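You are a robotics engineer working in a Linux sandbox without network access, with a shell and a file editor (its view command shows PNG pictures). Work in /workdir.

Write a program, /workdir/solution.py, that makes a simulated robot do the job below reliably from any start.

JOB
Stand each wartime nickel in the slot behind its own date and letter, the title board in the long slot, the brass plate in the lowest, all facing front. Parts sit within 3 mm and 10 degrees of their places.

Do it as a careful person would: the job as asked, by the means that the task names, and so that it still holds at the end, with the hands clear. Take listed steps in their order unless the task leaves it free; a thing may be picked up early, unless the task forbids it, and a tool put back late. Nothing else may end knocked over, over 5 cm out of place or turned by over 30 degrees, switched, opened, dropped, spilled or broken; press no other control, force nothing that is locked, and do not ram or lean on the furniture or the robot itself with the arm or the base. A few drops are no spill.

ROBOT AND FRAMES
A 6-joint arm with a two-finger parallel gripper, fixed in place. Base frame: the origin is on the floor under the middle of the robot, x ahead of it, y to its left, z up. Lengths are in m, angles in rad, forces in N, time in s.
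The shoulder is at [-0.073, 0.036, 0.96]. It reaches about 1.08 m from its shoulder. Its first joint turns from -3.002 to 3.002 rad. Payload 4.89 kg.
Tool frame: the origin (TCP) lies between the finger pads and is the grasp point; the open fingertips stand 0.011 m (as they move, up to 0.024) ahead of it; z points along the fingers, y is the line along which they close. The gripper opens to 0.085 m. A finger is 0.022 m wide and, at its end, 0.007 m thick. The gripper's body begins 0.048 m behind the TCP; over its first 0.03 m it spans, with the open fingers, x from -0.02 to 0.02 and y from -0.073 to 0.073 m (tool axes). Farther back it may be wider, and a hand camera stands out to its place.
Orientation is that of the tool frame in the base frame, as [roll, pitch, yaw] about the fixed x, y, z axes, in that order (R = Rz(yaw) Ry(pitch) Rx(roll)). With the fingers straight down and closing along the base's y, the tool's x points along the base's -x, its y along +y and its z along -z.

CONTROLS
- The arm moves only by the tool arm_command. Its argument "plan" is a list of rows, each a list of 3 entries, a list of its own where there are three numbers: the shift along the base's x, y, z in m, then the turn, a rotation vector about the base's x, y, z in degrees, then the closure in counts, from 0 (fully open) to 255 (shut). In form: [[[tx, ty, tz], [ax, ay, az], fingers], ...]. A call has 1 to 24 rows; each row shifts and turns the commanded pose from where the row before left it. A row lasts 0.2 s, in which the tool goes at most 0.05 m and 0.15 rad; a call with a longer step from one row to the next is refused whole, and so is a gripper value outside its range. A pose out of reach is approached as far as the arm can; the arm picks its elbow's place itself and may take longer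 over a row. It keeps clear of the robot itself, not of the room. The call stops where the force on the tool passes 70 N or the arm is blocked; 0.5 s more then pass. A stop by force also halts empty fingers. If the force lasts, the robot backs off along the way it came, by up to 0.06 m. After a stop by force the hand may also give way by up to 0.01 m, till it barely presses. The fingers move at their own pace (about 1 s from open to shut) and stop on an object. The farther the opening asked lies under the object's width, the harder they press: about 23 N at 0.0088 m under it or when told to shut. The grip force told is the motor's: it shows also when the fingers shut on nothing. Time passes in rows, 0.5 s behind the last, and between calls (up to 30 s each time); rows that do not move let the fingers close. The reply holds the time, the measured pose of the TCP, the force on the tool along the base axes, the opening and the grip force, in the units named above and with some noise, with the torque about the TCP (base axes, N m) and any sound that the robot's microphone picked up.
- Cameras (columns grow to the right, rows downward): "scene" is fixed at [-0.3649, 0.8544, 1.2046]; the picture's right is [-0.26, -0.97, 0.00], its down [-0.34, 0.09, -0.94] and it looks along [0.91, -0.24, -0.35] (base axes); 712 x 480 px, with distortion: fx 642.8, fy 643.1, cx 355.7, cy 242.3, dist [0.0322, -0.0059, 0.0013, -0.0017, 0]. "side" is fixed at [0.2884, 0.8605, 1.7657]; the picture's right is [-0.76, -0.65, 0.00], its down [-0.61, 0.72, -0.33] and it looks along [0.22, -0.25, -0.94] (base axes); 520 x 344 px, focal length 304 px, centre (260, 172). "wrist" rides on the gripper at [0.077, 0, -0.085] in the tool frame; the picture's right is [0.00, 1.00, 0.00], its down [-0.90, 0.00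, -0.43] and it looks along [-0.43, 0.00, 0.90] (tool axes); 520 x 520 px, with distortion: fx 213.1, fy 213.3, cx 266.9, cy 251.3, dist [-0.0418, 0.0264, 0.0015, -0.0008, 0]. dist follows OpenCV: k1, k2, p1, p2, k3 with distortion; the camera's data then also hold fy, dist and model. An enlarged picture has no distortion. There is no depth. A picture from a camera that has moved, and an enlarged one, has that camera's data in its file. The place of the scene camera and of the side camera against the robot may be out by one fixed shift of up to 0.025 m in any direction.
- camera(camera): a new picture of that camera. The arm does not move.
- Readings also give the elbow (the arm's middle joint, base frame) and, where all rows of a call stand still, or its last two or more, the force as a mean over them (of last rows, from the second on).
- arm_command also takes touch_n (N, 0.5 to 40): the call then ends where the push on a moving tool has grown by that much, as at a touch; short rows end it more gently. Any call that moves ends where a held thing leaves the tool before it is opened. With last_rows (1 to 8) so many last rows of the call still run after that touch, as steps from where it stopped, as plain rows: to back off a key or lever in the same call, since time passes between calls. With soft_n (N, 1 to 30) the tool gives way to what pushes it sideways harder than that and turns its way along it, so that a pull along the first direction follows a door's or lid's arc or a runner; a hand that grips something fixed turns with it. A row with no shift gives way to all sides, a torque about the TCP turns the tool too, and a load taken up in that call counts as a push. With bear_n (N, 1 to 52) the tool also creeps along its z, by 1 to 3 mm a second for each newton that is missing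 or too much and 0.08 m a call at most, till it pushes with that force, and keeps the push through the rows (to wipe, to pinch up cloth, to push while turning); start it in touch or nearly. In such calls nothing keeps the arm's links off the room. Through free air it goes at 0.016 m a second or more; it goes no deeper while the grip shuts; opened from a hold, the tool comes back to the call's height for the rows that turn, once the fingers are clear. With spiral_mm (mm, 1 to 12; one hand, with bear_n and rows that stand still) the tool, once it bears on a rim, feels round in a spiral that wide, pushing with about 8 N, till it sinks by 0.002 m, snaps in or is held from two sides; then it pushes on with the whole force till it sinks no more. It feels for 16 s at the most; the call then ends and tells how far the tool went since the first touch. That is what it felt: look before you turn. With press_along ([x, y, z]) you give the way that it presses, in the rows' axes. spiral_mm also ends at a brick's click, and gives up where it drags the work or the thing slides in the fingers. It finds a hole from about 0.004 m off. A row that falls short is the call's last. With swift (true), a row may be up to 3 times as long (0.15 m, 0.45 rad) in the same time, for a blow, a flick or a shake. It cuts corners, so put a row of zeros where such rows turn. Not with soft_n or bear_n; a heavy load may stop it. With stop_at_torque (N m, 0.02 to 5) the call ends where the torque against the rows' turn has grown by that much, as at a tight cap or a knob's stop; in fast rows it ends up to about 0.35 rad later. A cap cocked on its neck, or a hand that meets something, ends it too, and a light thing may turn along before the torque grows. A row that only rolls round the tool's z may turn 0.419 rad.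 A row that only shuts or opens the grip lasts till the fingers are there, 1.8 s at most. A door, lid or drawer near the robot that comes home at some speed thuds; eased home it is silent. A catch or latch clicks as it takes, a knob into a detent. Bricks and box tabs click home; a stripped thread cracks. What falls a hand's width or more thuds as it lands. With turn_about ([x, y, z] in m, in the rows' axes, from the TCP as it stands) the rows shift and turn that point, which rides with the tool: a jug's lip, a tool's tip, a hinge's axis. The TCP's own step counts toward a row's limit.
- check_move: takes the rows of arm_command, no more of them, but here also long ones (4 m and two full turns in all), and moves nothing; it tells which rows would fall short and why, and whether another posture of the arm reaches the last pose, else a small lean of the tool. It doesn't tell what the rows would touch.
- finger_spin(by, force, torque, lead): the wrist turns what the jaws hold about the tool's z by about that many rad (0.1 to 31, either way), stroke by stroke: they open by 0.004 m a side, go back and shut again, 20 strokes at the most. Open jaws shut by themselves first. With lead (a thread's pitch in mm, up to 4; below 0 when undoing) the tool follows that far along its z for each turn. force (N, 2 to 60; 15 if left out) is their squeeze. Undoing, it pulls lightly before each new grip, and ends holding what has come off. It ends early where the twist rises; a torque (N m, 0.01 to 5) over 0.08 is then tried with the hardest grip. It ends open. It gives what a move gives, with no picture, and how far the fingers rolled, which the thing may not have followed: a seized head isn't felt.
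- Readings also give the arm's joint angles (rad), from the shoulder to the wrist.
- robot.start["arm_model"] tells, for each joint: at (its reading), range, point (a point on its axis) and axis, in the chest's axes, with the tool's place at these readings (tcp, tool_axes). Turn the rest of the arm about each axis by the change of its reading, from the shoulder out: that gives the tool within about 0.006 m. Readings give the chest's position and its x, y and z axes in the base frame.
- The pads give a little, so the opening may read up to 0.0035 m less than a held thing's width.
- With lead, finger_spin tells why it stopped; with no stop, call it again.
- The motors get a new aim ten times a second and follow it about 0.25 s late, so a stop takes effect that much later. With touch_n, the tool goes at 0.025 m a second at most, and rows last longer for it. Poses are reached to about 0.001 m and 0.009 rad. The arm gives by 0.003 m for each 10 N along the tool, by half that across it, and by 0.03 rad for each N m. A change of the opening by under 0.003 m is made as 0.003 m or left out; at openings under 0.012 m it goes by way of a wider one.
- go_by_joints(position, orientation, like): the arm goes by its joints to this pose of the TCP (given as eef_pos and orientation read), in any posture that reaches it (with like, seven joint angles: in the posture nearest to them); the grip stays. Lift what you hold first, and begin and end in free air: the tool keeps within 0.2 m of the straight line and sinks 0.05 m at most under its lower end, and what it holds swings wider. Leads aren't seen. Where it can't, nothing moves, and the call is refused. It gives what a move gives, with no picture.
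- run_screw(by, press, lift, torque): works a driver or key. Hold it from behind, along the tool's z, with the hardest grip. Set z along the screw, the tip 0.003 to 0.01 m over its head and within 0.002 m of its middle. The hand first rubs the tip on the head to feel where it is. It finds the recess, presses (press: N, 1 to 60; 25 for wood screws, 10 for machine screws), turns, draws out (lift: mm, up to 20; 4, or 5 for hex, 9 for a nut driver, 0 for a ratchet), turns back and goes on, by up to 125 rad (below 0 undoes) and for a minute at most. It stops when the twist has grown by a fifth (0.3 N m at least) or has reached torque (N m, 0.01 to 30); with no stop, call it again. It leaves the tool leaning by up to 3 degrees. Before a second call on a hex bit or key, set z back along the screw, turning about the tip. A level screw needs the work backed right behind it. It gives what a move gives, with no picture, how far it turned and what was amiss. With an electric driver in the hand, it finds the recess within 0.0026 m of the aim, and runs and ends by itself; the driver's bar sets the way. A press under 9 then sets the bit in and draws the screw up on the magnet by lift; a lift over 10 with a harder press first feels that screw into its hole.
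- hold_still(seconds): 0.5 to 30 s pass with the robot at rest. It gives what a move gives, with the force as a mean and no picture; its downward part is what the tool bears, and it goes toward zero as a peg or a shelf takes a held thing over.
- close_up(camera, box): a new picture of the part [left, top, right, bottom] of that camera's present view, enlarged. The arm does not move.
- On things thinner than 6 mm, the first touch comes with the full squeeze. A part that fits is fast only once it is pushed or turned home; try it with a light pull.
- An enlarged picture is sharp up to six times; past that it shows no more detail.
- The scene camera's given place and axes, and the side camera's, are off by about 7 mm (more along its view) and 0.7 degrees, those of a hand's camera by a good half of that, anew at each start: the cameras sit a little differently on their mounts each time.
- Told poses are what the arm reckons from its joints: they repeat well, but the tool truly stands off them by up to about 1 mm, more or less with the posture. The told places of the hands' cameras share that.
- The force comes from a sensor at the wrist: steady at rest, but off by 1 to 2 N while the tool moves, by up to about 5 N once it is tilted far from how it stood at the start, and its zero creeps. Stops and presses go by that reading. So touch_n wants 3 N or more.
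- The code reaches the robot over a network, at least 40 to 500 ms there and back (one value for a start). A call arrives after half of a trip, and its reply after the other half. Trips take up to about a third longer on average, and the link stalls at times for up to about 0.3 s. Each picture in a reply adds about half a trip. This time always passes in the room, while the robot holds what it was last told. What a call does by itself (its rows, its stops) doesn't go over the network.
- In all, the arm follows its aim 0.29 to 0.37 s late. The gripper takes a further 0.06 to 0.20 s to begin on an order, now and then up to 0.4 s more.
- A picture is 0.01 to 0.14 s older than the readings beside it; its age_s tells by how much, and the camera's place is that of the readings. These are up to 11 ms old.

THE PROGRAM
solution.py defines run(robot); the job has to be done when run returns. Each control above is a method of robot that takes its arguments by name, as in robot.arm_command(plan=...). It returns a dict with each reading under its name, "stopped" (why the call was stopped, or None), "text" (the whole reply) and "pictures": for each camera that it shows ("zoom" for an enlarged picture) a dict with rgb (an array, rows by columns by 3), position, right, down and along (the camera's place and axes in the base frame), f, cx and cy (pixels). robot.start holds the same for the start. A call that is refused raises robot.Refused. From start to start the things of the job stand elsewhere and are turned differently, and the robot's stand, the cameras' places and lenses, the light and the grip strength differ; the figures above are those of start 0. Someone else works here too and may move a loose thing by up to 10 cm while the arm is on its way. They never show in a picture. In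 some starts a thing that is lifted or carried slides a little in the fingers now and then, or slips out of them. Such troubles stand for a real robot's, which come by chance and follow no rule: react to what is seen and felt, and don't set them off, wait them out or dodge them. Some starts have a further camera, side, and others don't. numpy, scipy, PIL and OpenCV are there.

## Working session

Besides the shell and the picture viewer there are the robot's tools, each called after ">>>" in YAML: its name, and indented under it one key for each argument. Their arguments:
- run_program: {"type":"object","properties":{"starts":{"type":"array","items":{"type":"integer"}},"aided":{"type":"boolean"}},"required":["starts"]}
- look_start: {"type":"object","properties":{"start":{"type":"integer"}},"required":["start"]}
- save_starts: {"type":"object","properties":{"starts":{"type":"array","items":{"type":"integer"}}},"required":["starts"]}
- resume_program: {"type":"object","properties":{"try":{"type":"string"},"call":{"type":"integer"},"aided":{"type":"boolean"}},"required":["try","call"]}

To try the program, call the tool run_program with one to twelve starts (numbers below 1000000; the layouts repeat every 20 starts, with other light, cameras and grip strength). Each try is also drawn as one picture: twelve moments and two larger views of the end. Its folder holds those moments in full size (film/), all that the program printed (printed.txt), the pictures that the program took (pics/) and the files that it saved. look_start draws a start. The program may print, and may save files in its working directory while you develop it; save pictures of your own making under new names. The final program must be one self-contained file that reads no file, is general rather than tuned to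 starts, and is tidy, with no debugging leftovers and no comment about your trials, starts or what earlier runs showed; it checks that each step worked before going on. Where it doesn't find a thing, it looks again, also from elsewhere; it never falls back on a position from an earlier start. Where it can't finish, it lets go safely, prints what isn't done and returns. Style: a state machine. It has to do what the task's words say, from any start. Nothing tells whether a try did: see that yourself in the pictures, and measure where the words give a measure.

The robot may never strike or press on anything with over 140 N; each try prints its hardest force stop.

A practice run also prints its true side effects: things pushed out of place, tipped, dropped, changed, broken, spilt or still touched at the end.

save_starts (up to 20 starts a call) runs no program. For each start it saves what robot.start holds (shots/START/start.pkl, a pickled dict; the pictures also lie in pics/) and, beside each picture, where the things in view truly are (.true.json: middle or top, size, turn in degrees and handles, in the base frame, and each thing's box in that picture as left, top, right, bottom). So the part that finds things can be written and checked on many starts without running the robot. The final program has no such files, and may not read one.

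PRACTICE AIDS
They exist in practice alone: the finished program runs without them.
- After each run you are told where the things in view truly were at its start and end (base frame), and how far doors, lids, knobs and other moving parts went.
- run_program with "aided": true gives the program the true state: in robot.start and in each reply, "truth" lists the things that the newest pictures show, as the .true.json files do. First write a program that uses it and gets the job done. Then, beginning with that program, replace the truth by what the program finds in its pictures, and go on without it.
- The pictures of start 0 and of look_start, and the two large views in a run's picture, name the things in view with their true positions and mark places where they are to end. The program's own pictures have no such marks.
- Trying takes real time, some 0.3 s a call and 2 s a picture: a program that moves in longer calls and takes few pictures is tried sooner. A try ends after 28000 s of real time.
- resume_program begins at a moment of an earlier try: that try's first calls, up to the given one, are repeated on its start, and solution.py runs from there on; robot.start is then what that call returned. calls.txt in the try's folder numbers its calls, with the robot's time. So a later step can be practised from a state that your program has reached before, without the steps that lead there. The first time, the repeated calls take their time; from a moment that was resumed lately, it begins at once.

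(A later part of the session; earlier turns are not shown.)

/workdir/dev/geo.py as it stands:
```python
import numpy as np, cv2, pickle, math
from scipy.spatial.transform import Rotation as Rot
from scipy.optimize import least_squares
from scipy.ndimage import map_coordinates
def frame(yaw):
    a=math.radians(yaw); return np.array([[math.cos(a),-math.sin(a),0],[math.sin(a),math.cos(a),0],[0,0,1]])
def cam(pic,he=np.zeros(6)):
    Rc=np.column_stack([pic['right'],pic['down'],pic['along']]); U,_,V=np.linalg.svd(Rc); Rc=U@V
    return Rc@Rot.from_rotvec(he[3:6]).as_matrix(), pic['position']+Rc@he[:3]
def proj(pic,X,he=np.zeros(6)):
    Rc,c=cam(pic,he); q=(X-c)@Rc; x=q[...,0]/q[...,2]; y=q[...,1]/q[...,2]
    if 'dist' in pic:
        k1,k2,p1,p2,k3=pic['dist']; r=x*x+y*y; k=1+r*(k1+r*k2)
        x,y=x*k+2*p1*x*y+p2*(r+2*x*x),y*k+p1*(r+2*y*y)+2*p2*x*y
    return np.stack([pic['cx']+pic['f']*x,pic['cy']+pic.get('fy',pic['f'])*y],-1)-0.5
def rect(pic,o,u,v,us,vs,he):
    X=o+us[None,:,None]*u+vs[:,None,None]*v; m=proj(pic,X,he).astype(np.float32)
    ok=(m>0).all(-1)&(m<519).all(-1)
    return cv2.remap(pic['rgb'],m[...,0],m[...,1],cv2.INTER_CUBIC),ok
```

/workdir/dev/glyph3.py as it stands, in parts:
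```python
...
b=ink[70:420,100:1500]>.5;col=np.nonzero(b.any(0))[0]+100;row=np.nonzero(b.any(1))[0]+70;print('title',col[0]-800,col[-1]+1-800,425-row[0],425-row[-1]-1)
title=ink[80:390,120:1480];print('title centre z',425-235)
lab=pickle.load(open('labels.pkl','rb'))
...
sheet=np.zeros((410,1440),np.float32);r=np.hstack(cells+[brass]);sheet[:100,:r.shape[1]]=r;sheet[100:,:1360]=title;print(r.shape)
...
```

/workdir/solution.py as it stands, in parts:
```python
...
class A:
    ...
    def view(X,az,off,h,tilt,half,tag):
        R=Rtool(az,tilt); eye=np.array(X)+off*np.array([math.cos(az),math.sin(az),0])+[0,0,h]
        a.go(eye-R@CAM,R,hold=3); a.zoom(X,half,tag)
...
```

View /workdir/m.png

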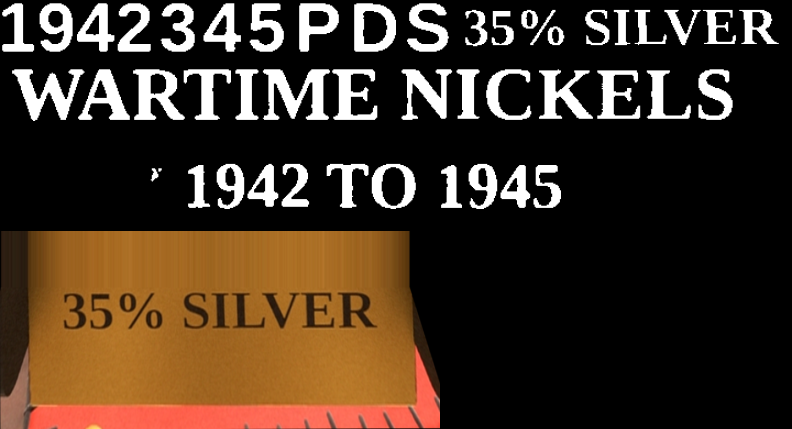

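```bash
cd /workdir/dev; sed -i 's/^title=ink\[80:390,120:1480\]/ink[230:,:445]=0;title=ink[80:390,120:1480]/' glyph3.py; python3 glyph3.py >/dev/null
mkdir -p ../src; cd ../src
cat > a_model.py <<'E'
"""Stands the wartime nickels, the title board and the brass plate in the stepped stand.

The hand camera finds every thing by its lettering. It is first calibrated on the stand's
labels; each part is then sighted, gripped, carried, lowered by touch and checked.
Poses are 4x4 matrices, lengths are in metres. A part's and the stand's x runs along the
lettering, y to the back and z up.
"""
import base64
import itertools
import math

import cv2
import numpy as np
from scipy.optimize import least_squares, linear_sum_assignment
from scipy.spatial.transform import Rotation

MM = 0.001
DEG = math.pi / 180
UP = np.array([0.0, 0.0, 1.0])


# ---------------------------------------------------------------- poses

def pose(position=(0, 0, 0), rotation=np.eye(3)):
    result = np.eye(4)
    result[:3, :3] = rotation
    result[:3, 3] = position
    return result


def turn(vector):
    return pose(rotation=cv2.Rodrigues(np.array(vector, float))[0])


def upright(position, yaw):
    return pose(position) @ turn(UP * yaw)


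def inverse(frame):
    return pose(-frame[:3, 3] @ frame[:3, :3], frame[:3, :3].T)


def shifted(frame, shift):
    return pose(shift) @ frame


def carry(frame, points):
    return np.asarray(points) @ frame[:3, :3].T + frame[:3, 3]


def nudged(frame, change):
    """The frame shifted by change[:3] and turned by change[3:], both in its own axes."""
    return frame @ pose(change[:3]) @ turn(change[3:6])


def turn_between(first, second):
    return Rotation.from_matrix(second[:3, :3] @ first[:3, :3].T).as_rotvec()


def angle_between(first, second):
    return float(np.linalg.norm(turn_between(first, second)))


def distance(first, second):
    return float(np.linalg.norm(first[:3, 3] - second[:3, 3]))


def bearing(vector):
    return math.atan2(vector[1], vector[0])


def heading(angle):
    return np.array([math.cos(angle), math.sin(angle), 0.0])


def corners(size):
    return np.array(list(itertools.product((-0.5, 0.5), repeat=3))) * size


# ---------------------------------------------------------------- the things

# One-bit picture of the lettering at 0.2 mm a pixel: the pieces of the dates and the plate's
# words in the top row, the title board's words below.
LETTERING = """
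@SHEET@
"""
SHEET = cv2.imdecode(np.frombuffer(base64.b64decode(LETTERING), np.uint8), 0) / np.float32(255)
SHEET_PITCH = 0.2 * MM
DATES = ["1942 P", "1942 S", "1943 P", "1943 D", "1943 S", "1944 P", "1944 D", "1944 S",
         "1945 P", "1945 D", "1945 S"]
FACE = pose(rotation=[[1, 0, 0], [0, 0, -1], [0, 1, 0]])


class Print:
    """Lettering on a thing: its picture, its place there and the tone in which it is bright."""

    def __init__(self, ink, width, place, tone):
        self.ink, self.place, self.tone = ink, place, tone
        self.size = np.array([width, width * ink.shape[0] / ink.shape[1]])

    def picture(self, pitch, blur=0.7):
        cols, rows = np.round(self.size / pitch).astype(int)
        step = pitch * self.ink.shape[1] / self.size[0]
        soft = cv2.GaussianBlur(self.ink, (0, 0), blur * step)
        across, down = np.array(self.ink.shape[::-1]) - 1 - step * np.array([cols - 1, rows - 1])
        grid = np.array([[step, 0, across / 2], [0, step, down / 2]])
        return cv2.warpAffine(soft, grid, (cols, rows), borderMode=cv2.BORDER_REPLICATE,
                              flags=cv2.INTER_LINEAR | cv2.WARP_INVERSE_MAP)


def date_ink(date):
    """The date set from its pieces. Dates are printed to one width, so a wide D shrinks them."""
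    digit, letter = 105 + 40 * "2345".index(date[3]), 265 + 50 * "PDS".index(date[5])
    ink = np.zeros((60, 210), np.float32)
    ink[5:55, 5:110] = SHEET[:50, :105]
    ink[5:55, 110:150] = SHEET[:50, digit:digit + 40]
    ink[5:55, 160:210] = SHEET[:50, letter:letter + 50]
    scale = 0.9846 if date[5] == "D" else 1.0
    return cv2.warpAffine(ink, np.array([[scale, 0, 6.5 * (1 - scale)],
                                         [0, scale, 29.5 * (1 - scale)]]), (210, 60))


DATE_INK = {date: date_ink(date) for date in DATES}
DATE_INK[None] = np.mean(list(DATE_INK.values()), axis=0)


class Kind:
    """A sort of part: its size, how deep its slot is and how high its rest on the tray."""

    def __init__(self, size, slot_depth, rest_height, overlap, offsets, lean):
        self.size = np.array(size) * MM
        self.slot_depth, self.rest_height = slot_depth * MM, rest_height * MM
        self.overlap, self.offsets, self.lean = overlap * MM, np.array(offsets) * MM, lean * DEG

    def face_print(self, ink, width, x, z, tone):
        place = pose([x * MM, -self.size[1] / 2, z * MM]) @ FACE
        return Print(ink, width * MM, place, tone)


HOLDER = Kind((50, 6, 50), 9, 9, 26, (0, -10, 10), 3.0)
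TITLE = Kind((160, 6, 85), 19, 20, 28, (0, -25, 25), 2.0)
PLATE = Kind((70, 4, 28), 8, 9, 13, (0, -15, 15), 4.0)
TRAY_HEIGHT = 8 * MM


def holder_prints(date):
    return [HOLDER.face_print(DATE_INK[date], 43.2, 0, 16.5, "white")]


TITLE_PRINTS = [TITLE.face_print(SHEET[52:115, 0:355], 71, -32.5, 27.8, "gold"),
                TITLE.face_print(SHEET[52:115, 355:680], 65, 35.5, 27.8, "gold"),
                TITLE.face_print(SHEET[137:197, 160:520], 72, 0, 11.1, "gold")]
PLATE_PRINTS = [PLATE.face_print(SHEET[:50, 415:715], 60, 0, 3.5, "dark")]

STAND_SIZE = np.array([260, 200, 70]) * MM
STEPS = [(-100 * MM, 14 * MM), (-72 * MM, 30 * MM), (-24 * MM, 50 * MM), (24 * MM, 70 * MM)]
LABELS = np.array([[63 * (k - (count - 1) / 2), -60.75 + 48 * row, 30.3 + 20 * row]
                   for row, count in enumerate((4, 4, 3)) for k in range(count)]) * MM
LABEL_SIZE = np.array([46, 15]) * MM
LABEL_TO_SLOT = np.array([0, 15, -0.3]) * MM
LONG_SLOT = np.array([0, 86.1, 70]) * MM
LOWEST_SLOT = np.array([0, -87.7, 14]) * MM


def label_print(index, date):
    return Print(DATE_INK[date], 42 * MM, pose(LABELS[index]), "dark")


class Part:
    """A thing to be stood: where it was last seen and the mouth of its slot in the stand."""

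    def __init__(self, name, kind, prints, mouth=None):
        self.name, self.kind, self.prints, self.mouth = name, kind, prints, mouth
        self.pose = None
        self.placed = False
        self.attempts = 0

    def seat(self, stand):
        return stand @ pose(self.mouth + UP * (self.kind.size[2] / 2 - self.kind.slot_depth))


E
cat > b_vision.py <<'E'
# ---------------------------------------------------------------- seeing

TONES = {"white": lambda rgb: rgb.min(axis=2),
         "gold": lambda rgb: rgb[..., 0],
         "dark": lambda rgb: 255 - (rgb[..., 0] + rgb[..., 1]) / 2,
         "paper": lambda rgb: rgb[..., 1]}


class View:
    """An enlarged picture of the hand camera, whose told place is corrected by mount."""

    def __init__(self, picture, mount):
        self.rgb = picture["rgb"].astype(np.float32)
        axes = np.column_stack([picture["right"], picture["down"], picture["along"]])
        self.told = pose(picture["position"], Rotation.from_matrix(axes).as_matrix())
        self.lens = np.array([[picture["f"], 0, picture["cx"] - 0.5],
                              [0, picture["f"], picture["cy"] - 0.5], [0, 0, 1]])
        self.tones = {}
        self.set_mount(mount)

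    def set_mount(self, mount):
        self.camera = nudged(self.told, mount)
        self.eye = self.camera[:3, 3]
        self.matrix = self.lens @ inverse(self.camera)[:3]

    def project(self, points):
        image = np.asarray(points) @ self.matrix[:, :3].T + self.matrix[:, 3]
        return image[..., :2] / np.maximum(image[..., 2:], 1e-6)

    def shows(self, points):
        pixels = self.project(points)
        return ((pixels > 1) & (pixels < np.array(self.rgb.shape[1::-1]) - 2)).all(axis=-1)

    def on_level(self, point, height):
        """Where the line of sight through the point crosses that height."""
        ray = point - self.eye
        return self.eye + ray * (height - self.eye[2]) / ray[2]

    def ground(self, height):
        """The picture's corners on the level plane at that height."""
        rows, cols = self.rgb.shape[:2]
        pixels = np.array([[0, 0, 1], [cols, 0, 1], [cols, rows, 1], [0, rows, 1]])
        rays = pixels @ np.linalg.inv(self.matrix[:, :3]).T
        rays /= np.linalg.norm(rays, axis=1, keepdims=True)
        return self.eye + rays * (height - self.eye[2]) / np.minimum(rays[:, 2:], -0.45)

    def facing(self, plane):
        ray = self.eye - plane[:3, 3]
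        return float(ray @ plane[:3, 2] / np.linalg.norm(ray))

    def pitch_at(self, point):
        return float((point - self.eye) @ self.camera[:3, 2] / self.lens[0, 0])

    def flatten(self, plane, shape, pitch, tone):
        """The plane as seen square on, and the map from those pixels to the plane's x, y, 1."""
        if tone not in self.tones:
            self.tones[tone] = np.ascontiguousarray(TONES[tone](self.rgb))
        grid = np.array([[pitch, 0, -pitch * (shape[1] - 1) / 2],
                         [0, -pitch, pitch * (shape[0] - 1) / 2], [0, 0, 1]])
        flat = cv2.warpPerspective(self.tones[tone], self.matrix @ plane[:, [0, 1, 3]] @ grid,
                                   (int(shape[1]), int(shape[0])),
                                   flags=cv2.INTER_LINEAR | cv2.WARP_INVERSE_MAP,
                                   borderMode=cv2.BORDER_REPLICATE)
        return flat, grid


def on_plane(plane, grid, pixels):
    pixels = np.asarray(pixels, float)
    return carry(plane, (pixels @ grid[:, :2].T + grid[:, 2]) * [1, 1, 0])


def likeness(flat, pattern):
    """Correlation with the pattern at each shift; patches without contrast score nothing."""
    shape = pattern.shape
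    centred = pattern - pattern.mean()
    product = cv2.matchTemplate(flat, centred / np.linalg.norm(centred), cv2.TM_CCORR)
    inner = np.s_[:product.shape[0], :product.shape[1]]
    mean = cv2.boxFilter(flat, -1, shape[::-1], anchor=(0, 0))[inner]
    square = cv2.sqrBoxFilter(flat, -1, shape[::-1], anchor=(0, 0))[inner]
    return product / np.sqrt((np.maximum(square - mean ** 2, 0) + 4) * pattern.size)


def peaks(scores, least, count):
    tops = (scores >= cv2.dilate(scores, np.ones((7, 15), np.uint8))) & (scores > least)
    rows, cols = np.nonzero(tops)
    best = np.argsort(-scores[rows, cols])[:count]
    return [(float(scores[rows[k], cols[k]]), np.array([cols[k], rows[k]])) for k in best]


class Sighting:
    """Points of a thing, in its own frame, and the pixels at which a view shows them."""

    def __init__(self, view, points, pixels, score):
        self.view, self.points, self.pixels, self.score = view, points, pixels, score

    def misfit(self, frame):
        return (self.view.project(carry(frame, self.points)) - self.pixels).ravel()


def sight(view, frame, lettering, reach):
    """Finds the lettering within reach of where a thing at that frame would show it."""
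    plane = frame @ lettering.place
    facing = view.facing(plane)
    if facing < 0.2 or not view.shows(plane[:3, 3]):
        return None
    native = view.pitch_at(plane[:3, 3])
    pitch = max(0.3 * MM, 0.8 * native)
    pattern = lettering.picture(pitch, max(0.7, 0.6 * native / math.sqrt(facing) / pitch))
    margin = int(reach / pitch) + 3
    flat, grid = view.flatten(plane, np.array(pattern.shape) + 2 * margin, pitch, lettering.tone)
    _, score, _, shift = cv2.minMaxLoc(likeness(flat, pattern))
    if score < 0.4:
        return None
    warp = np.array([[1, 0, shift[0]], [0, 1, shift[1]]], np.float32)
    try:
        score, warp = cv2.findTransformECC(
            pattern, flat, warp, cv2.MOTION_AFFINE,
            (cv2.TERM_CRITERIA_COUNT | cv2.TERM_CRITERIA_EPS, 30, 1e-4), None, 3)
    except cv2.error:
        return None
    spots = corners([0.6, 0.6, 0])[::2, :2] * pattern.shape[::-1]
    spots += (np.array(pattern.shape[::-1]) - 1) / 2
    found = on_plane(plane, grid, spots @ warp[:, :2].T + warp[:, 2])
    ends = np.array([[0, 0], [1, 0], [1, 1], [0, 1]]) * pattern.shape[::-1]
    whole = view.shows(on_plane(plane, grid, ends @ warp[:, :2].T + warp[:, 2])).all()
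    if score < 0.72 or not whole or np.abs(warp[:, :2] - np.eye(2)).max() > 0.45:
        return None
    return Sighting(view, on_plane(lettering.place, grid, spots + margin),
                    view.project(found), score)


def solve(sightings, prior, spread):
    """The frame that fits the sightings, within about spread (own axes) of the prior."""
    def misfit(change):
        frame = nudged(prior, change * spread)
        return np.concatenate([s.misfit(frame) / 0.3 for s in sightings] + [change])
    change = least_squares(misfit, np.zeros(6), loss="soft_l1", f_scale=2.0, max_nfev=40).x
    return nudged(prior, change * spread)


def track(view, frame, prints, spread, reach, least=1):
    """Refines a thing's frame on its prints. Gives the frame and the sightings, or None."""
    prior, sightings = frame, []
    for window in (reach, min(reach, 4 * MM), 1.5 * MM):
        sightings = [s for s in (sight(view, frame, p, window) for p in prints) if s]
        if len(sightings) < least:
            return None
        frame = solve(sightings, prior, spread)
    sightings = [s for s in sightings if np.abs(s.misfit(frame)).max() < 2.5]
    return (frame, sightings) if len(sightings) >= least else None


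def date_scores(view, plane, width, tone):
    """How well the last digit and the letter of the date on that plane agree with each date."""
    pitch, scores = 0.4 * MM, []
    blur = max(0.7, 0.7 * view.pitch_at(plane[:3, 3]) / pitch)
    for date in DATES:
        pattern = Print(DATE_INK[date], width, plane, tone).picture(pitch, blur)
        flat, _ = view.flatten(plane, np.array(pattern.shape) + 4, pitch, tone)
        cuts = np.round(np.array([0.52, 0.74, 1.0]) * pattern.shape[1]).astype(int)
        scores.append(np.mean([likeness(flat[:, a:b + 4], pattern[:, a:b]).max()
                               for a, b in zip(cuts, cuts[1:])]))
    return np.array(scores)


def stand_guesses(view, level):
    """Frames of a stand on a table at that level whose labels fall on bright oblongs."""
    pitch = 2 * MM
    pattern = np.zeros((12, 27), np.float32)
    pattern[2:10, 2:25] = 1
    pattern[4:8, 4:23] = 0.6
    pattern = cv2.GaussianBlur(pattern, (0, 0), 0.7)
    middle = (np.array(pattern.shape[::-1]) - 1) / 2
    height = level + LABELS[:, 2].mean()
    ground = view.ground(height)
    guesses = []
    for yaw in np.arange(0, 180, 6) * DEG:
        local = carry(inverse(upright([0, 0, height], yaw)), ground)
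        plane = upright([0, 0, height], yaw) @ pose((local.min(0) + local.max(0)) / 2)
        flat, grid = view.flatten(plane, np.ptp(local, axis=0)[1::-1] / pitch + 30, pitch, "paper")
        scores = likeness(flat, pattern)
        near = np.pad(cv2.dilate(scores, np.ones((5, 5), np.uint8)), 1)
        to_plane = np.linalg.inv(view.matrix @ plane[:, [0, 1, 3]] @ grid)
        for (_, pixel), flip in itertools.product(peaks(scores, 0.55, 8), (0, math.pi)):
            point = on_plane(plane, grid, pixel + middle)
            spread = carry(upright([0, 0, 0], yaw + flip), LABELS)
            origins = np.array([view.on_level(point, level + z) for z in LABELS[:, 2]]) - spread
            image = view.project(origins[:, None] + spread) @ to_plane[:, :2].T + to_plane[:, 2]
            cells = np.round(image[..., :2] / image[..., 2:] - middle).astype(int) + 1
            cells = np.clip(cells, 0, np.array(near.shape[::-1]) - 1)
            support = np.maximum(near[cells[..., 1], cells[..., 0]] - 0.3, 0).sum(axis=1)
            guesses.append((support.max(), upright(origins[support.argmax()], yaw + flip)))
    guesses.sort(key=lambda guess: -guess[0])
    return [frame for support, frame in guesses[:6] if support > 1.2]


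def standing_guesses(view, lettering, height):
    """Frames of upright parts, their middle at that height, that would show this lettering."""
    pitch = 0.9 * MM
    pattern = lettering.picture(pitch, 0.9)
    middle = (np.array(pattern.shape[::-1]) - 1) / 2
    level = height + lettering.place[2, 3]
    ground = view.ground(level)
    guesses = []
    for yaw in np.arange(0, 360, 10) * DEG:
        axes = upright([view.eye[0], view.eye[1], level], yaw)
        local = carry(inverse(axes), ground)
        depth = max(local[:, 1].min(), 0.3 * (view.eye[2] - level))
        while depth < local[:, 1].max():
            span = min(np.ptp(local[:, 0]), 2.4 * depth)
            centre = np.clip((local[:, 0].min() + local[:, 0].max()) / 2, -span / 4, span / 4)
            plane = axes @ pose([centre, depth, 0]) @ FACE
            slack = 0.04 * (view.eye[2] - level) + 4 * MM
            shape = np.array(pattern.shape) + [2 * slack / pitch, span / pitch]
            flat, grid = view.flatten(plane, shape, pitch, lettering.tone)
            for score, pixel in peaks(likeness(flat, pattern), 0.55, 4):
                point = view.on_level(on_plane(plane, grid, pixel + middle), level)
                if view.shows(point):
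                    frame = upright(point, yaw) @ pose(-lettering.place[:3, 3])
                    guesses.append((score, frame))
            depth *= 1.08
    return best_apart(guesses)


def best_apart(guesses, count=12):
    kept = []
    for _, frame in sorted(guesses, key=lambda guess: -guess[0]):
        if len(kept) < count and all(distance(frame, other) > 20 * MM for other in kept):
            kept.append(frame)
    return kept


E
cat > c_arm.py <<'E'
# ---------------------------------------------------------------- the arm

FULL_OPENING = 85.3 * MM
ROLL_LIMIT = 2.98
DOWNWARD = pose(rotation=np.diag([1.0, -1.0, -1.0]))
CAMERA = pose([0.077, 0, -0.085], [[0, -0.9036, -0.4283], [1, 0, 0], [0, -0.4283, 0.9036]])


def tool_pose(position, yaw, tilt=(0, 0, 0)):
    """Fingers down with the camera toward yaw, then tipped by the rotation vector tilt."""
    return pose(position) @ turn(tilt) @ turn(UP * yaw) @ DOWNWARD


def yaw_and_tilt(tool):
    axis = np.cross(-UP, tool[:3, 2])
    sine = np.linalg.norm(axis)
    tilt = axis / max(sine, 1e-9) * math.atan2(sine, -tool[2, 2])
    return bearing(turn(-tilt)[:3, :3] @ tool[:3, 0]), tilt


def fingertip(opening):
    """How far the fingertips stand ahead of the TCP at that opening."""
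    return math.sqrt(0.0575 ** 2 - (opening / 2 - 0.0057) ** 2) - 0.033


def hand_points(opening):
    """Points on the outside of the hand, in the tool frame."""
    tip, half = fingertip(opening), opening / 2
    elbow = (0.062 + 0.08 * opening, -0.065 - 0.25 * opening)
    outline = [(half + 0.0065, tip, 0.011), (half + 0.0125, tip - 0.007, 0.011),
               (half + 0.0125, tip - 0.039, 0.011), (half + 0.028, tip - 0.044, 0.014),
               (half + 0.0325, tip - 0.051, 0.014), (*elbow, 0.014)]
    inside = [(half, tip, 0.011), (half, tip - 0.0375, 0.011)]
    links = [(half + 0.012, tip - 0.044, 0.02), (0.02, -0.08, 0.02), (0.02, -0.1, 0.0375)]
    points = []
    for line in (outline, inside, links):
        for start, end in zip(np.array(line), np.array(line[1:])):
            for y, z, x in np.linspace(start, end, 2 + int(np.linalg.norm(end - start) / 0.007)):
                points += [(a * x, b * y, z) for a in (-1, 0, 1) for b in (-1, 1)]
    palm = corners([0.04, 0.03, 0]) + [0, 0, -0.048]
    camera = corners([0.032, 0.026, 0.032]) + [0.082, 0, -0.098]
    casing = corners([0.024, 0.036, 0.04]) + [-0.042, 0, -0.1]
    return np.vstack([points, palm, camera, casing])


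def clearance(points, boxes):
    """The least distance from the points to the boxes (frame, size); below zero inside one."""
    least = 1.0
    for frame, size in boxes:
        beyond = np.abs((points - frame[:3, 3]) @ frame[:3, :3]) - np.asarray(size) / 2
        outside = np.linalg.norm(np.maximum(beyond, 0), axis=1)
        least = min(least, float((outside + np.minimum(beyond.max(axis=1), 0)).min()))
    return least


class Arm:
    """Moves the tool in rows and keeps track of the commanded and the measured pose."""

    def __init__(self, robot):
        self.robot = robot
        model = robot.start["arm_model"]
        points, axes = np.array(model["point"]), np.array(model["axis"])
        self.base = np.array(robot.start["chest position"]) + points[0]
        self.length = sum(np.linalg.norm(np.cross(b - a, axes[1]))
                          for a, b in ((points[1], points[3]), (points[3], points[4])))
        self.offset = (points[6] - points[0]) @ axes[1]
        self.wrist = abs((points[6] - points[5]) @ axes[5])
        self.hand = (model["tcp"] - points[5]) @ axes[6]
        self.closure = 0
        self.read(robot.start)
        self.aim = self.tool

    def read(self, reply):
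        self.tool = pose(reply["eef_pos"],
                         Rotation.from_euler("xyz", reply["orientation"]).as_matrix())
        self.opening = reply["grip_width"]
        self.squeeze = reply["finger_force"]
        self.stopped = reply.get("stopped")

    def posture(self, tool):
        """The reach to spare, the first joint's angle and the last joint's at a tool pose."""
        x, y, z = tool[:3, 3] - self.hand * tool[:3, 2] - self.base
        swing = math.atan2(y, x) - math.asin(min(1.0, self.offset / math.hypot(x, y)))
        cos, sin = math.cos(swing), math.sin(swing)
        along, drop = tool[0, 2] * cos + tool[1, 2] * sin, -tool[2, 2]
        norm = math.hypot(along, drop)
        link = np.array([drop * cos, drop * sin, along]) / norm
        spare = self.length - math.hypot(x * cos + y * sin - self.wrist * drop / norm,
                                         z - self.wrist * along / norm)
        return spare, swing, math.atan2(link @ tool[:3, 1], -link @ tool[:3, 0])

    def spare(self, tool):
        """The reach to spare at a tool pose; below zero where the arm cannot take it."""
        spare, _, roll = self.posture(tool)
        return spare if abs(roll) < ROLL_LIMIT and spare < 0.5 else -1.0

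    def outward(self, point):
        return heading(bearing(point - self.base))

    def drawn_in(self, tool, spare=6 * MM):
        """The pose, moved toward the robot as far as it takes to reach it."""
        for _ in range(20):
            lack = spare - self.posture(tool)[0]
            if lack < 0.1 * MM:
                break
            tool = shifted(tool, -lack * self.outward(tool[:3, 3]))
        return tool

    def path(self, start, goal, step):
        """Poses from start to goal, turning the way round that the wrist allows."""
        (yaw, tilt), (goal_yaw, goal_tilt) = yaw_and_tilt(start), yaw_and_tilt(goal)
        (spare, swing, roll), (goal_spare, goal_swing, goal_roll) = map(self.posture, (start, goal))
        sweep = goal_yaw - yaw
        sweep += math.tau * round((goal_swing - swing - goal_roll + roll - sweep) / math.tau)
        count = math.ceil(max(distance(start, goal) / step, 1,
                              (abs(sweep) + np.linalg.norm(goal_tilt - tilt)) / 0.135))
        return [self.drawn_in(tool_pose(start[:3, 3] + (goal - start)[:3, 3] * share,
                                        yaw + sweep * share, tilt + (goal_tilt - tilt) * share),
                              min(spare, goal_spare, 6 * MM))
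                for share in np.arange(1, count + 1) / count]

    def set_opening(self, opening):
        self.closure = int(np.clip(round(255 * (1 - opening / FULL_OPENING)), 0, 255))

    def move(self, *goals, step=0.04, rest=2, touch=None):
        """Goes through the goals and rests for some rows. Tells whether nothing stopped it."""
        poses = [self.aim]
        for goal in goals:
            poses += self.path(poses[-1], goal, step)
        poses += [poses[-1]] * rest
        options = {"touch_n": touch} if touch else {}
        for first in range(0, len(poses) - 1, 24):
            stretch = poses[first:first + 25]
            rows = [[(b - a)[:3, 3].tolist(), np.degrees(turn_between(a, b)).tolist(), self.closure]
                    for a, b in zip(stretch, stretch[1:])]
            self.read(self.robot.arm_command(plan=rows, **options))
            self.aim = stretch[-1]
            if self.stopped:
                self.aim = self.tool
                return False
        if distance(self.aim, self.tool) > 4 * MM or angle_between(self.aim, self.tool) > 2 * DEG:
            self.aim = self.tool
        return True

    def grip(self, opening):
        self.set_opening(opening)
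        return self.move(rest=3)

    def settle(self, goal, point):
        """Trims the commanded pose until this point of the tool stands where the goal puts it."""
        for _ in range(4):
            error = carry(goal, point) - carry(self.tool, point)
            if np.linalg.norm(error[:2]) < 0.35 * MM and abs(error[2]) < 0.8 * MM:
                break
            if not self.move(shifted(self.aim, 0.85 * error), rest=1):
                break


class Eye:
    """The hand camera: where to hold it, and its pictures."""

    def __init__(self, arm):
        self.arm = arm
        self.mount = np.zeros(6)
        picture = arm.robot.start["pictures"]["wrist"]
        self.focal, self.centre = picture["f"], np.array([picture["cx"], picture["cy"]])
        self.width = picture["rgb"].shape[0]

    def pixels(self, tool, points):
        local = carry(inverse(nudged(tool @ CAMERA, self.mount)), points)
        return self.centre + self.focal * local[:, :2] / np.maximum(local[:, 2:], 1 * MM)

    def look(self, points):
        """A picture enlarged around the points."""
        pixels = np.clip(self.pixels(self.arm.tool, points), 0, self.width)
        side = np.clip(1.06 * np.ptp(pixels, axis=0).max() + 6, self.width / 6, self.width)
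        low = np.clip((pixels.min(0) + pixels.max(0) - side) / 2, 0, self.width - side)
        box = [int(value) for value in (*low, *(low + side))]
        reply = self.arm.robot.close_up(camera="wrist", box=box)
        return View(reply["pictures"]["zoom"], self.mount)

    def vantage(self, place, points, like):
        """A tool pose near like in its turn, the camera near place and the points in clear view."""
        tilt = np.cross(self.arm.outward(place), UP)
        turns = [like] + [tool_pose(place, yaw * DEG, tilt * lean * DEG)
                          for yaw in range(0, 360, 20) for lean in (0, 15, 30)]
        best, least = None, math.inf
        for tool in turns:
            wanted = pose(place - tool[:3, :3] @ CAMERA[:3, 3], tool[:3, :3])
            tool = self.arm.drawn_in(wanted, 10 * MM)
            pixels = self.pixels(tool, points)
            hidden = np.maximum(np.maximum([20, 20] - pixels, pixels - [500, 268]), 0).max()
            cost = hidden / 10 + distance(tool, wanted) / 0.02 + angle_between(tool, like)
            if self.arm.spare(tool) > 0 and cost < least:
                best, least = tool, cost
        return best


E
cat > ../build.py <<'E'
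import sys,glob,textwrap
dev=len(sys.argv)>1
src=''.join(open(f).read() for f in sorted(glob.glob('/workdir/src/*.py')) if dev or 'zz_' not in f)
src=src.replace('@SHEET@','\n'.join(textwrap.wrap(open('/workdir/dev/sheet.txt').read(),100)))
if len(sys.argv)>2: src+='\n'+open(sys.argv[2]).read()
open('/workdir/solution.py','w').write(src)
E
cd ..; python3 build.py; cat > dev/t1.py <<'E'
import sys,pickle,time; sys.path.insert(0,'/workdir')
from solution import *
np.set_printoptions(precision=2,suppress=True)
he=np.load('/workdir/dev/x15.npy')[11:]
L=pickle.load(open('/workdir/runs/003_start0/log.pkl','rb')) if 0 else None
import json
def load(p):
    d=json.load(open(p+'.json')); d['rgb']=cv2.imread(p+'.png')[...,::-1]; return d
v=View(load('/workdir/runs/003_start0/pics/003_zoom'),np.zeros(6))
t=time.time(); G=stand_guesses(v,0.76); print(time.time()-t,[(g[:3,3],bearing(g[:,0])/DEG) for g in G[:2]])
P=[label_print(i,None) for i in range(11)]
t=time.time(); r=track(v,G[0],P,np.array([.05,.05,.03,.02,.02,.2]),.01,4); print(time.time()-t,r[0][:3,3]*1000,bearing(r[0][:,0])/DEG,[round(s.score,2) for s in r[1]],np.std([s.misfit(r[0]) for s in r[1]]))
for i in range(11):
    s=date_scores(v,r[0]@P[i].place,.042,'dark'); print(DATES[s.argmax()],np.sort(s)[-2:],end='; ')
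print()
L=pickle.load(open('/workdir/runs/004_start15/log.pkl','rb'))
for k in (41,44,46,47,61,63,64):
    v=View(L[k]['pic'],he)
    for name,prs,kind in(('h',holder_prints(None),HOLDER),('t',TITLE_PRINTS,TITLE),('p',PLATE_PRINTS,PLATE)):
        t=time.time(); G=standing_guesses(v,prs[0],.769+kind.size[2]/2); dt=time.time()-t
        for g in G:
            r=track(v,g,prs,np.array([.02,.02,.002,.01,.01,.2]),.006)
            if r:
                s=date_scores(v,r[0]@prs[0].place,.0432,'white')
                print(k,name,round(dt,2),len(G),r[0][:3,3]*1000,round(bearing(r[0][:,0])/DEG,1),round(r[1][0].score,2),*((DATES[s.argmax()],np.sort(s)[-2:]) if name=='h' else ()))
E
python3 dev/t1.py
```

```text
0.19384074211120605 [(array([0.51, 0.67, 0.76]), -47.999999999999986), (array([0.51, 0.67, 0.76]), -47.999999999999986)]
0.17320013046264648 [510.76 672.5  757.47] -48.84098065942241 [0.92, 0.92, 0.95, 0.94, 0.95, 0.92, 0.91, 0.92, 0.93, 0.93, 0.93] 0.19374098766688003
1942 P [0.88 0.99]; 1942 S [0.89 0.98]; 1943 P [0.88 0.99]; 1943 D [0.88 0.99]; 1943 S [0.88 0.99]; 1944 P [0.83 0.98]; 1944 D [0.82 0.99]; 1944 S [0.82 0.99]; 1945 P [0.86 0.98]; 1945 D [0.87 0.98]; 1945 S [0.85 0.98]; 
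41 h 0.27 4 [316.11 772.41 792.3 ] -58.2 0.93 1943 D [0.85 0.95]
41 h 0.27 4 [357.84 702.93 794.03] -57.7 0.93 1945 S [0.86 0.97]
41 h 0.27 4 [259.77 736.78 791.98] -57.9 0.9 1944 D [0.81 0.96]
44 h 0.21 4 [357.95 703.05 794.03] -57.6 0.93 1945 S [0.87 0.97]
44 h 0.21 4 [399.95 635.26 794.65] -57.3 0.94 1943 S [0.86 0.96]
44 h 0.21 4 [301.82 667.54 794.05] -57.6 0.91 1942 S [0.87 0.97]
44 p 0.36 1 [420.83 742.57 780.41] -57.6 0.96
46 h 0.13 2 [314.73 771.58 791.6 ] -57.8 0.92 1943 D [0.85 0.93]
47 h 0.26 2 [314.72 771.51 791.59] -57.8 0.92 1943 D [0.85 0.93]
47 p 0.25 1 [418.86 741.26 779.55] -57.6 0.93
61 h 0.27 4 [734.69 335.47 793.57] -43.5 0.92 1942 P [0.88 0.98]
61 h 0.27 4 [793.21 280.26 793.67] -43.1 0.9 1944 P [0.8  0.97]
61 h 0.27 4 [689.07 286.64 794.2 ] -43.4 0.91 1944 S [0.81 0.97]
63 h 0.29 3 [747.56 232.01 793.48] -43.1 0.93 1943 P [0.86 0.96]
63 h 0.29 3 [805.7  176.78 794.04] -43.0 0.92 1945 P [0.87 0.98]
64 h 0.35 3 [793.3  280.36 793.65] -43.1 0.9 1944 P [0.8  0.98]
64 h 0.35 3 [747.64 232.04 793.42] -43.1 0.93 1943 P [0.87 0.96]
```

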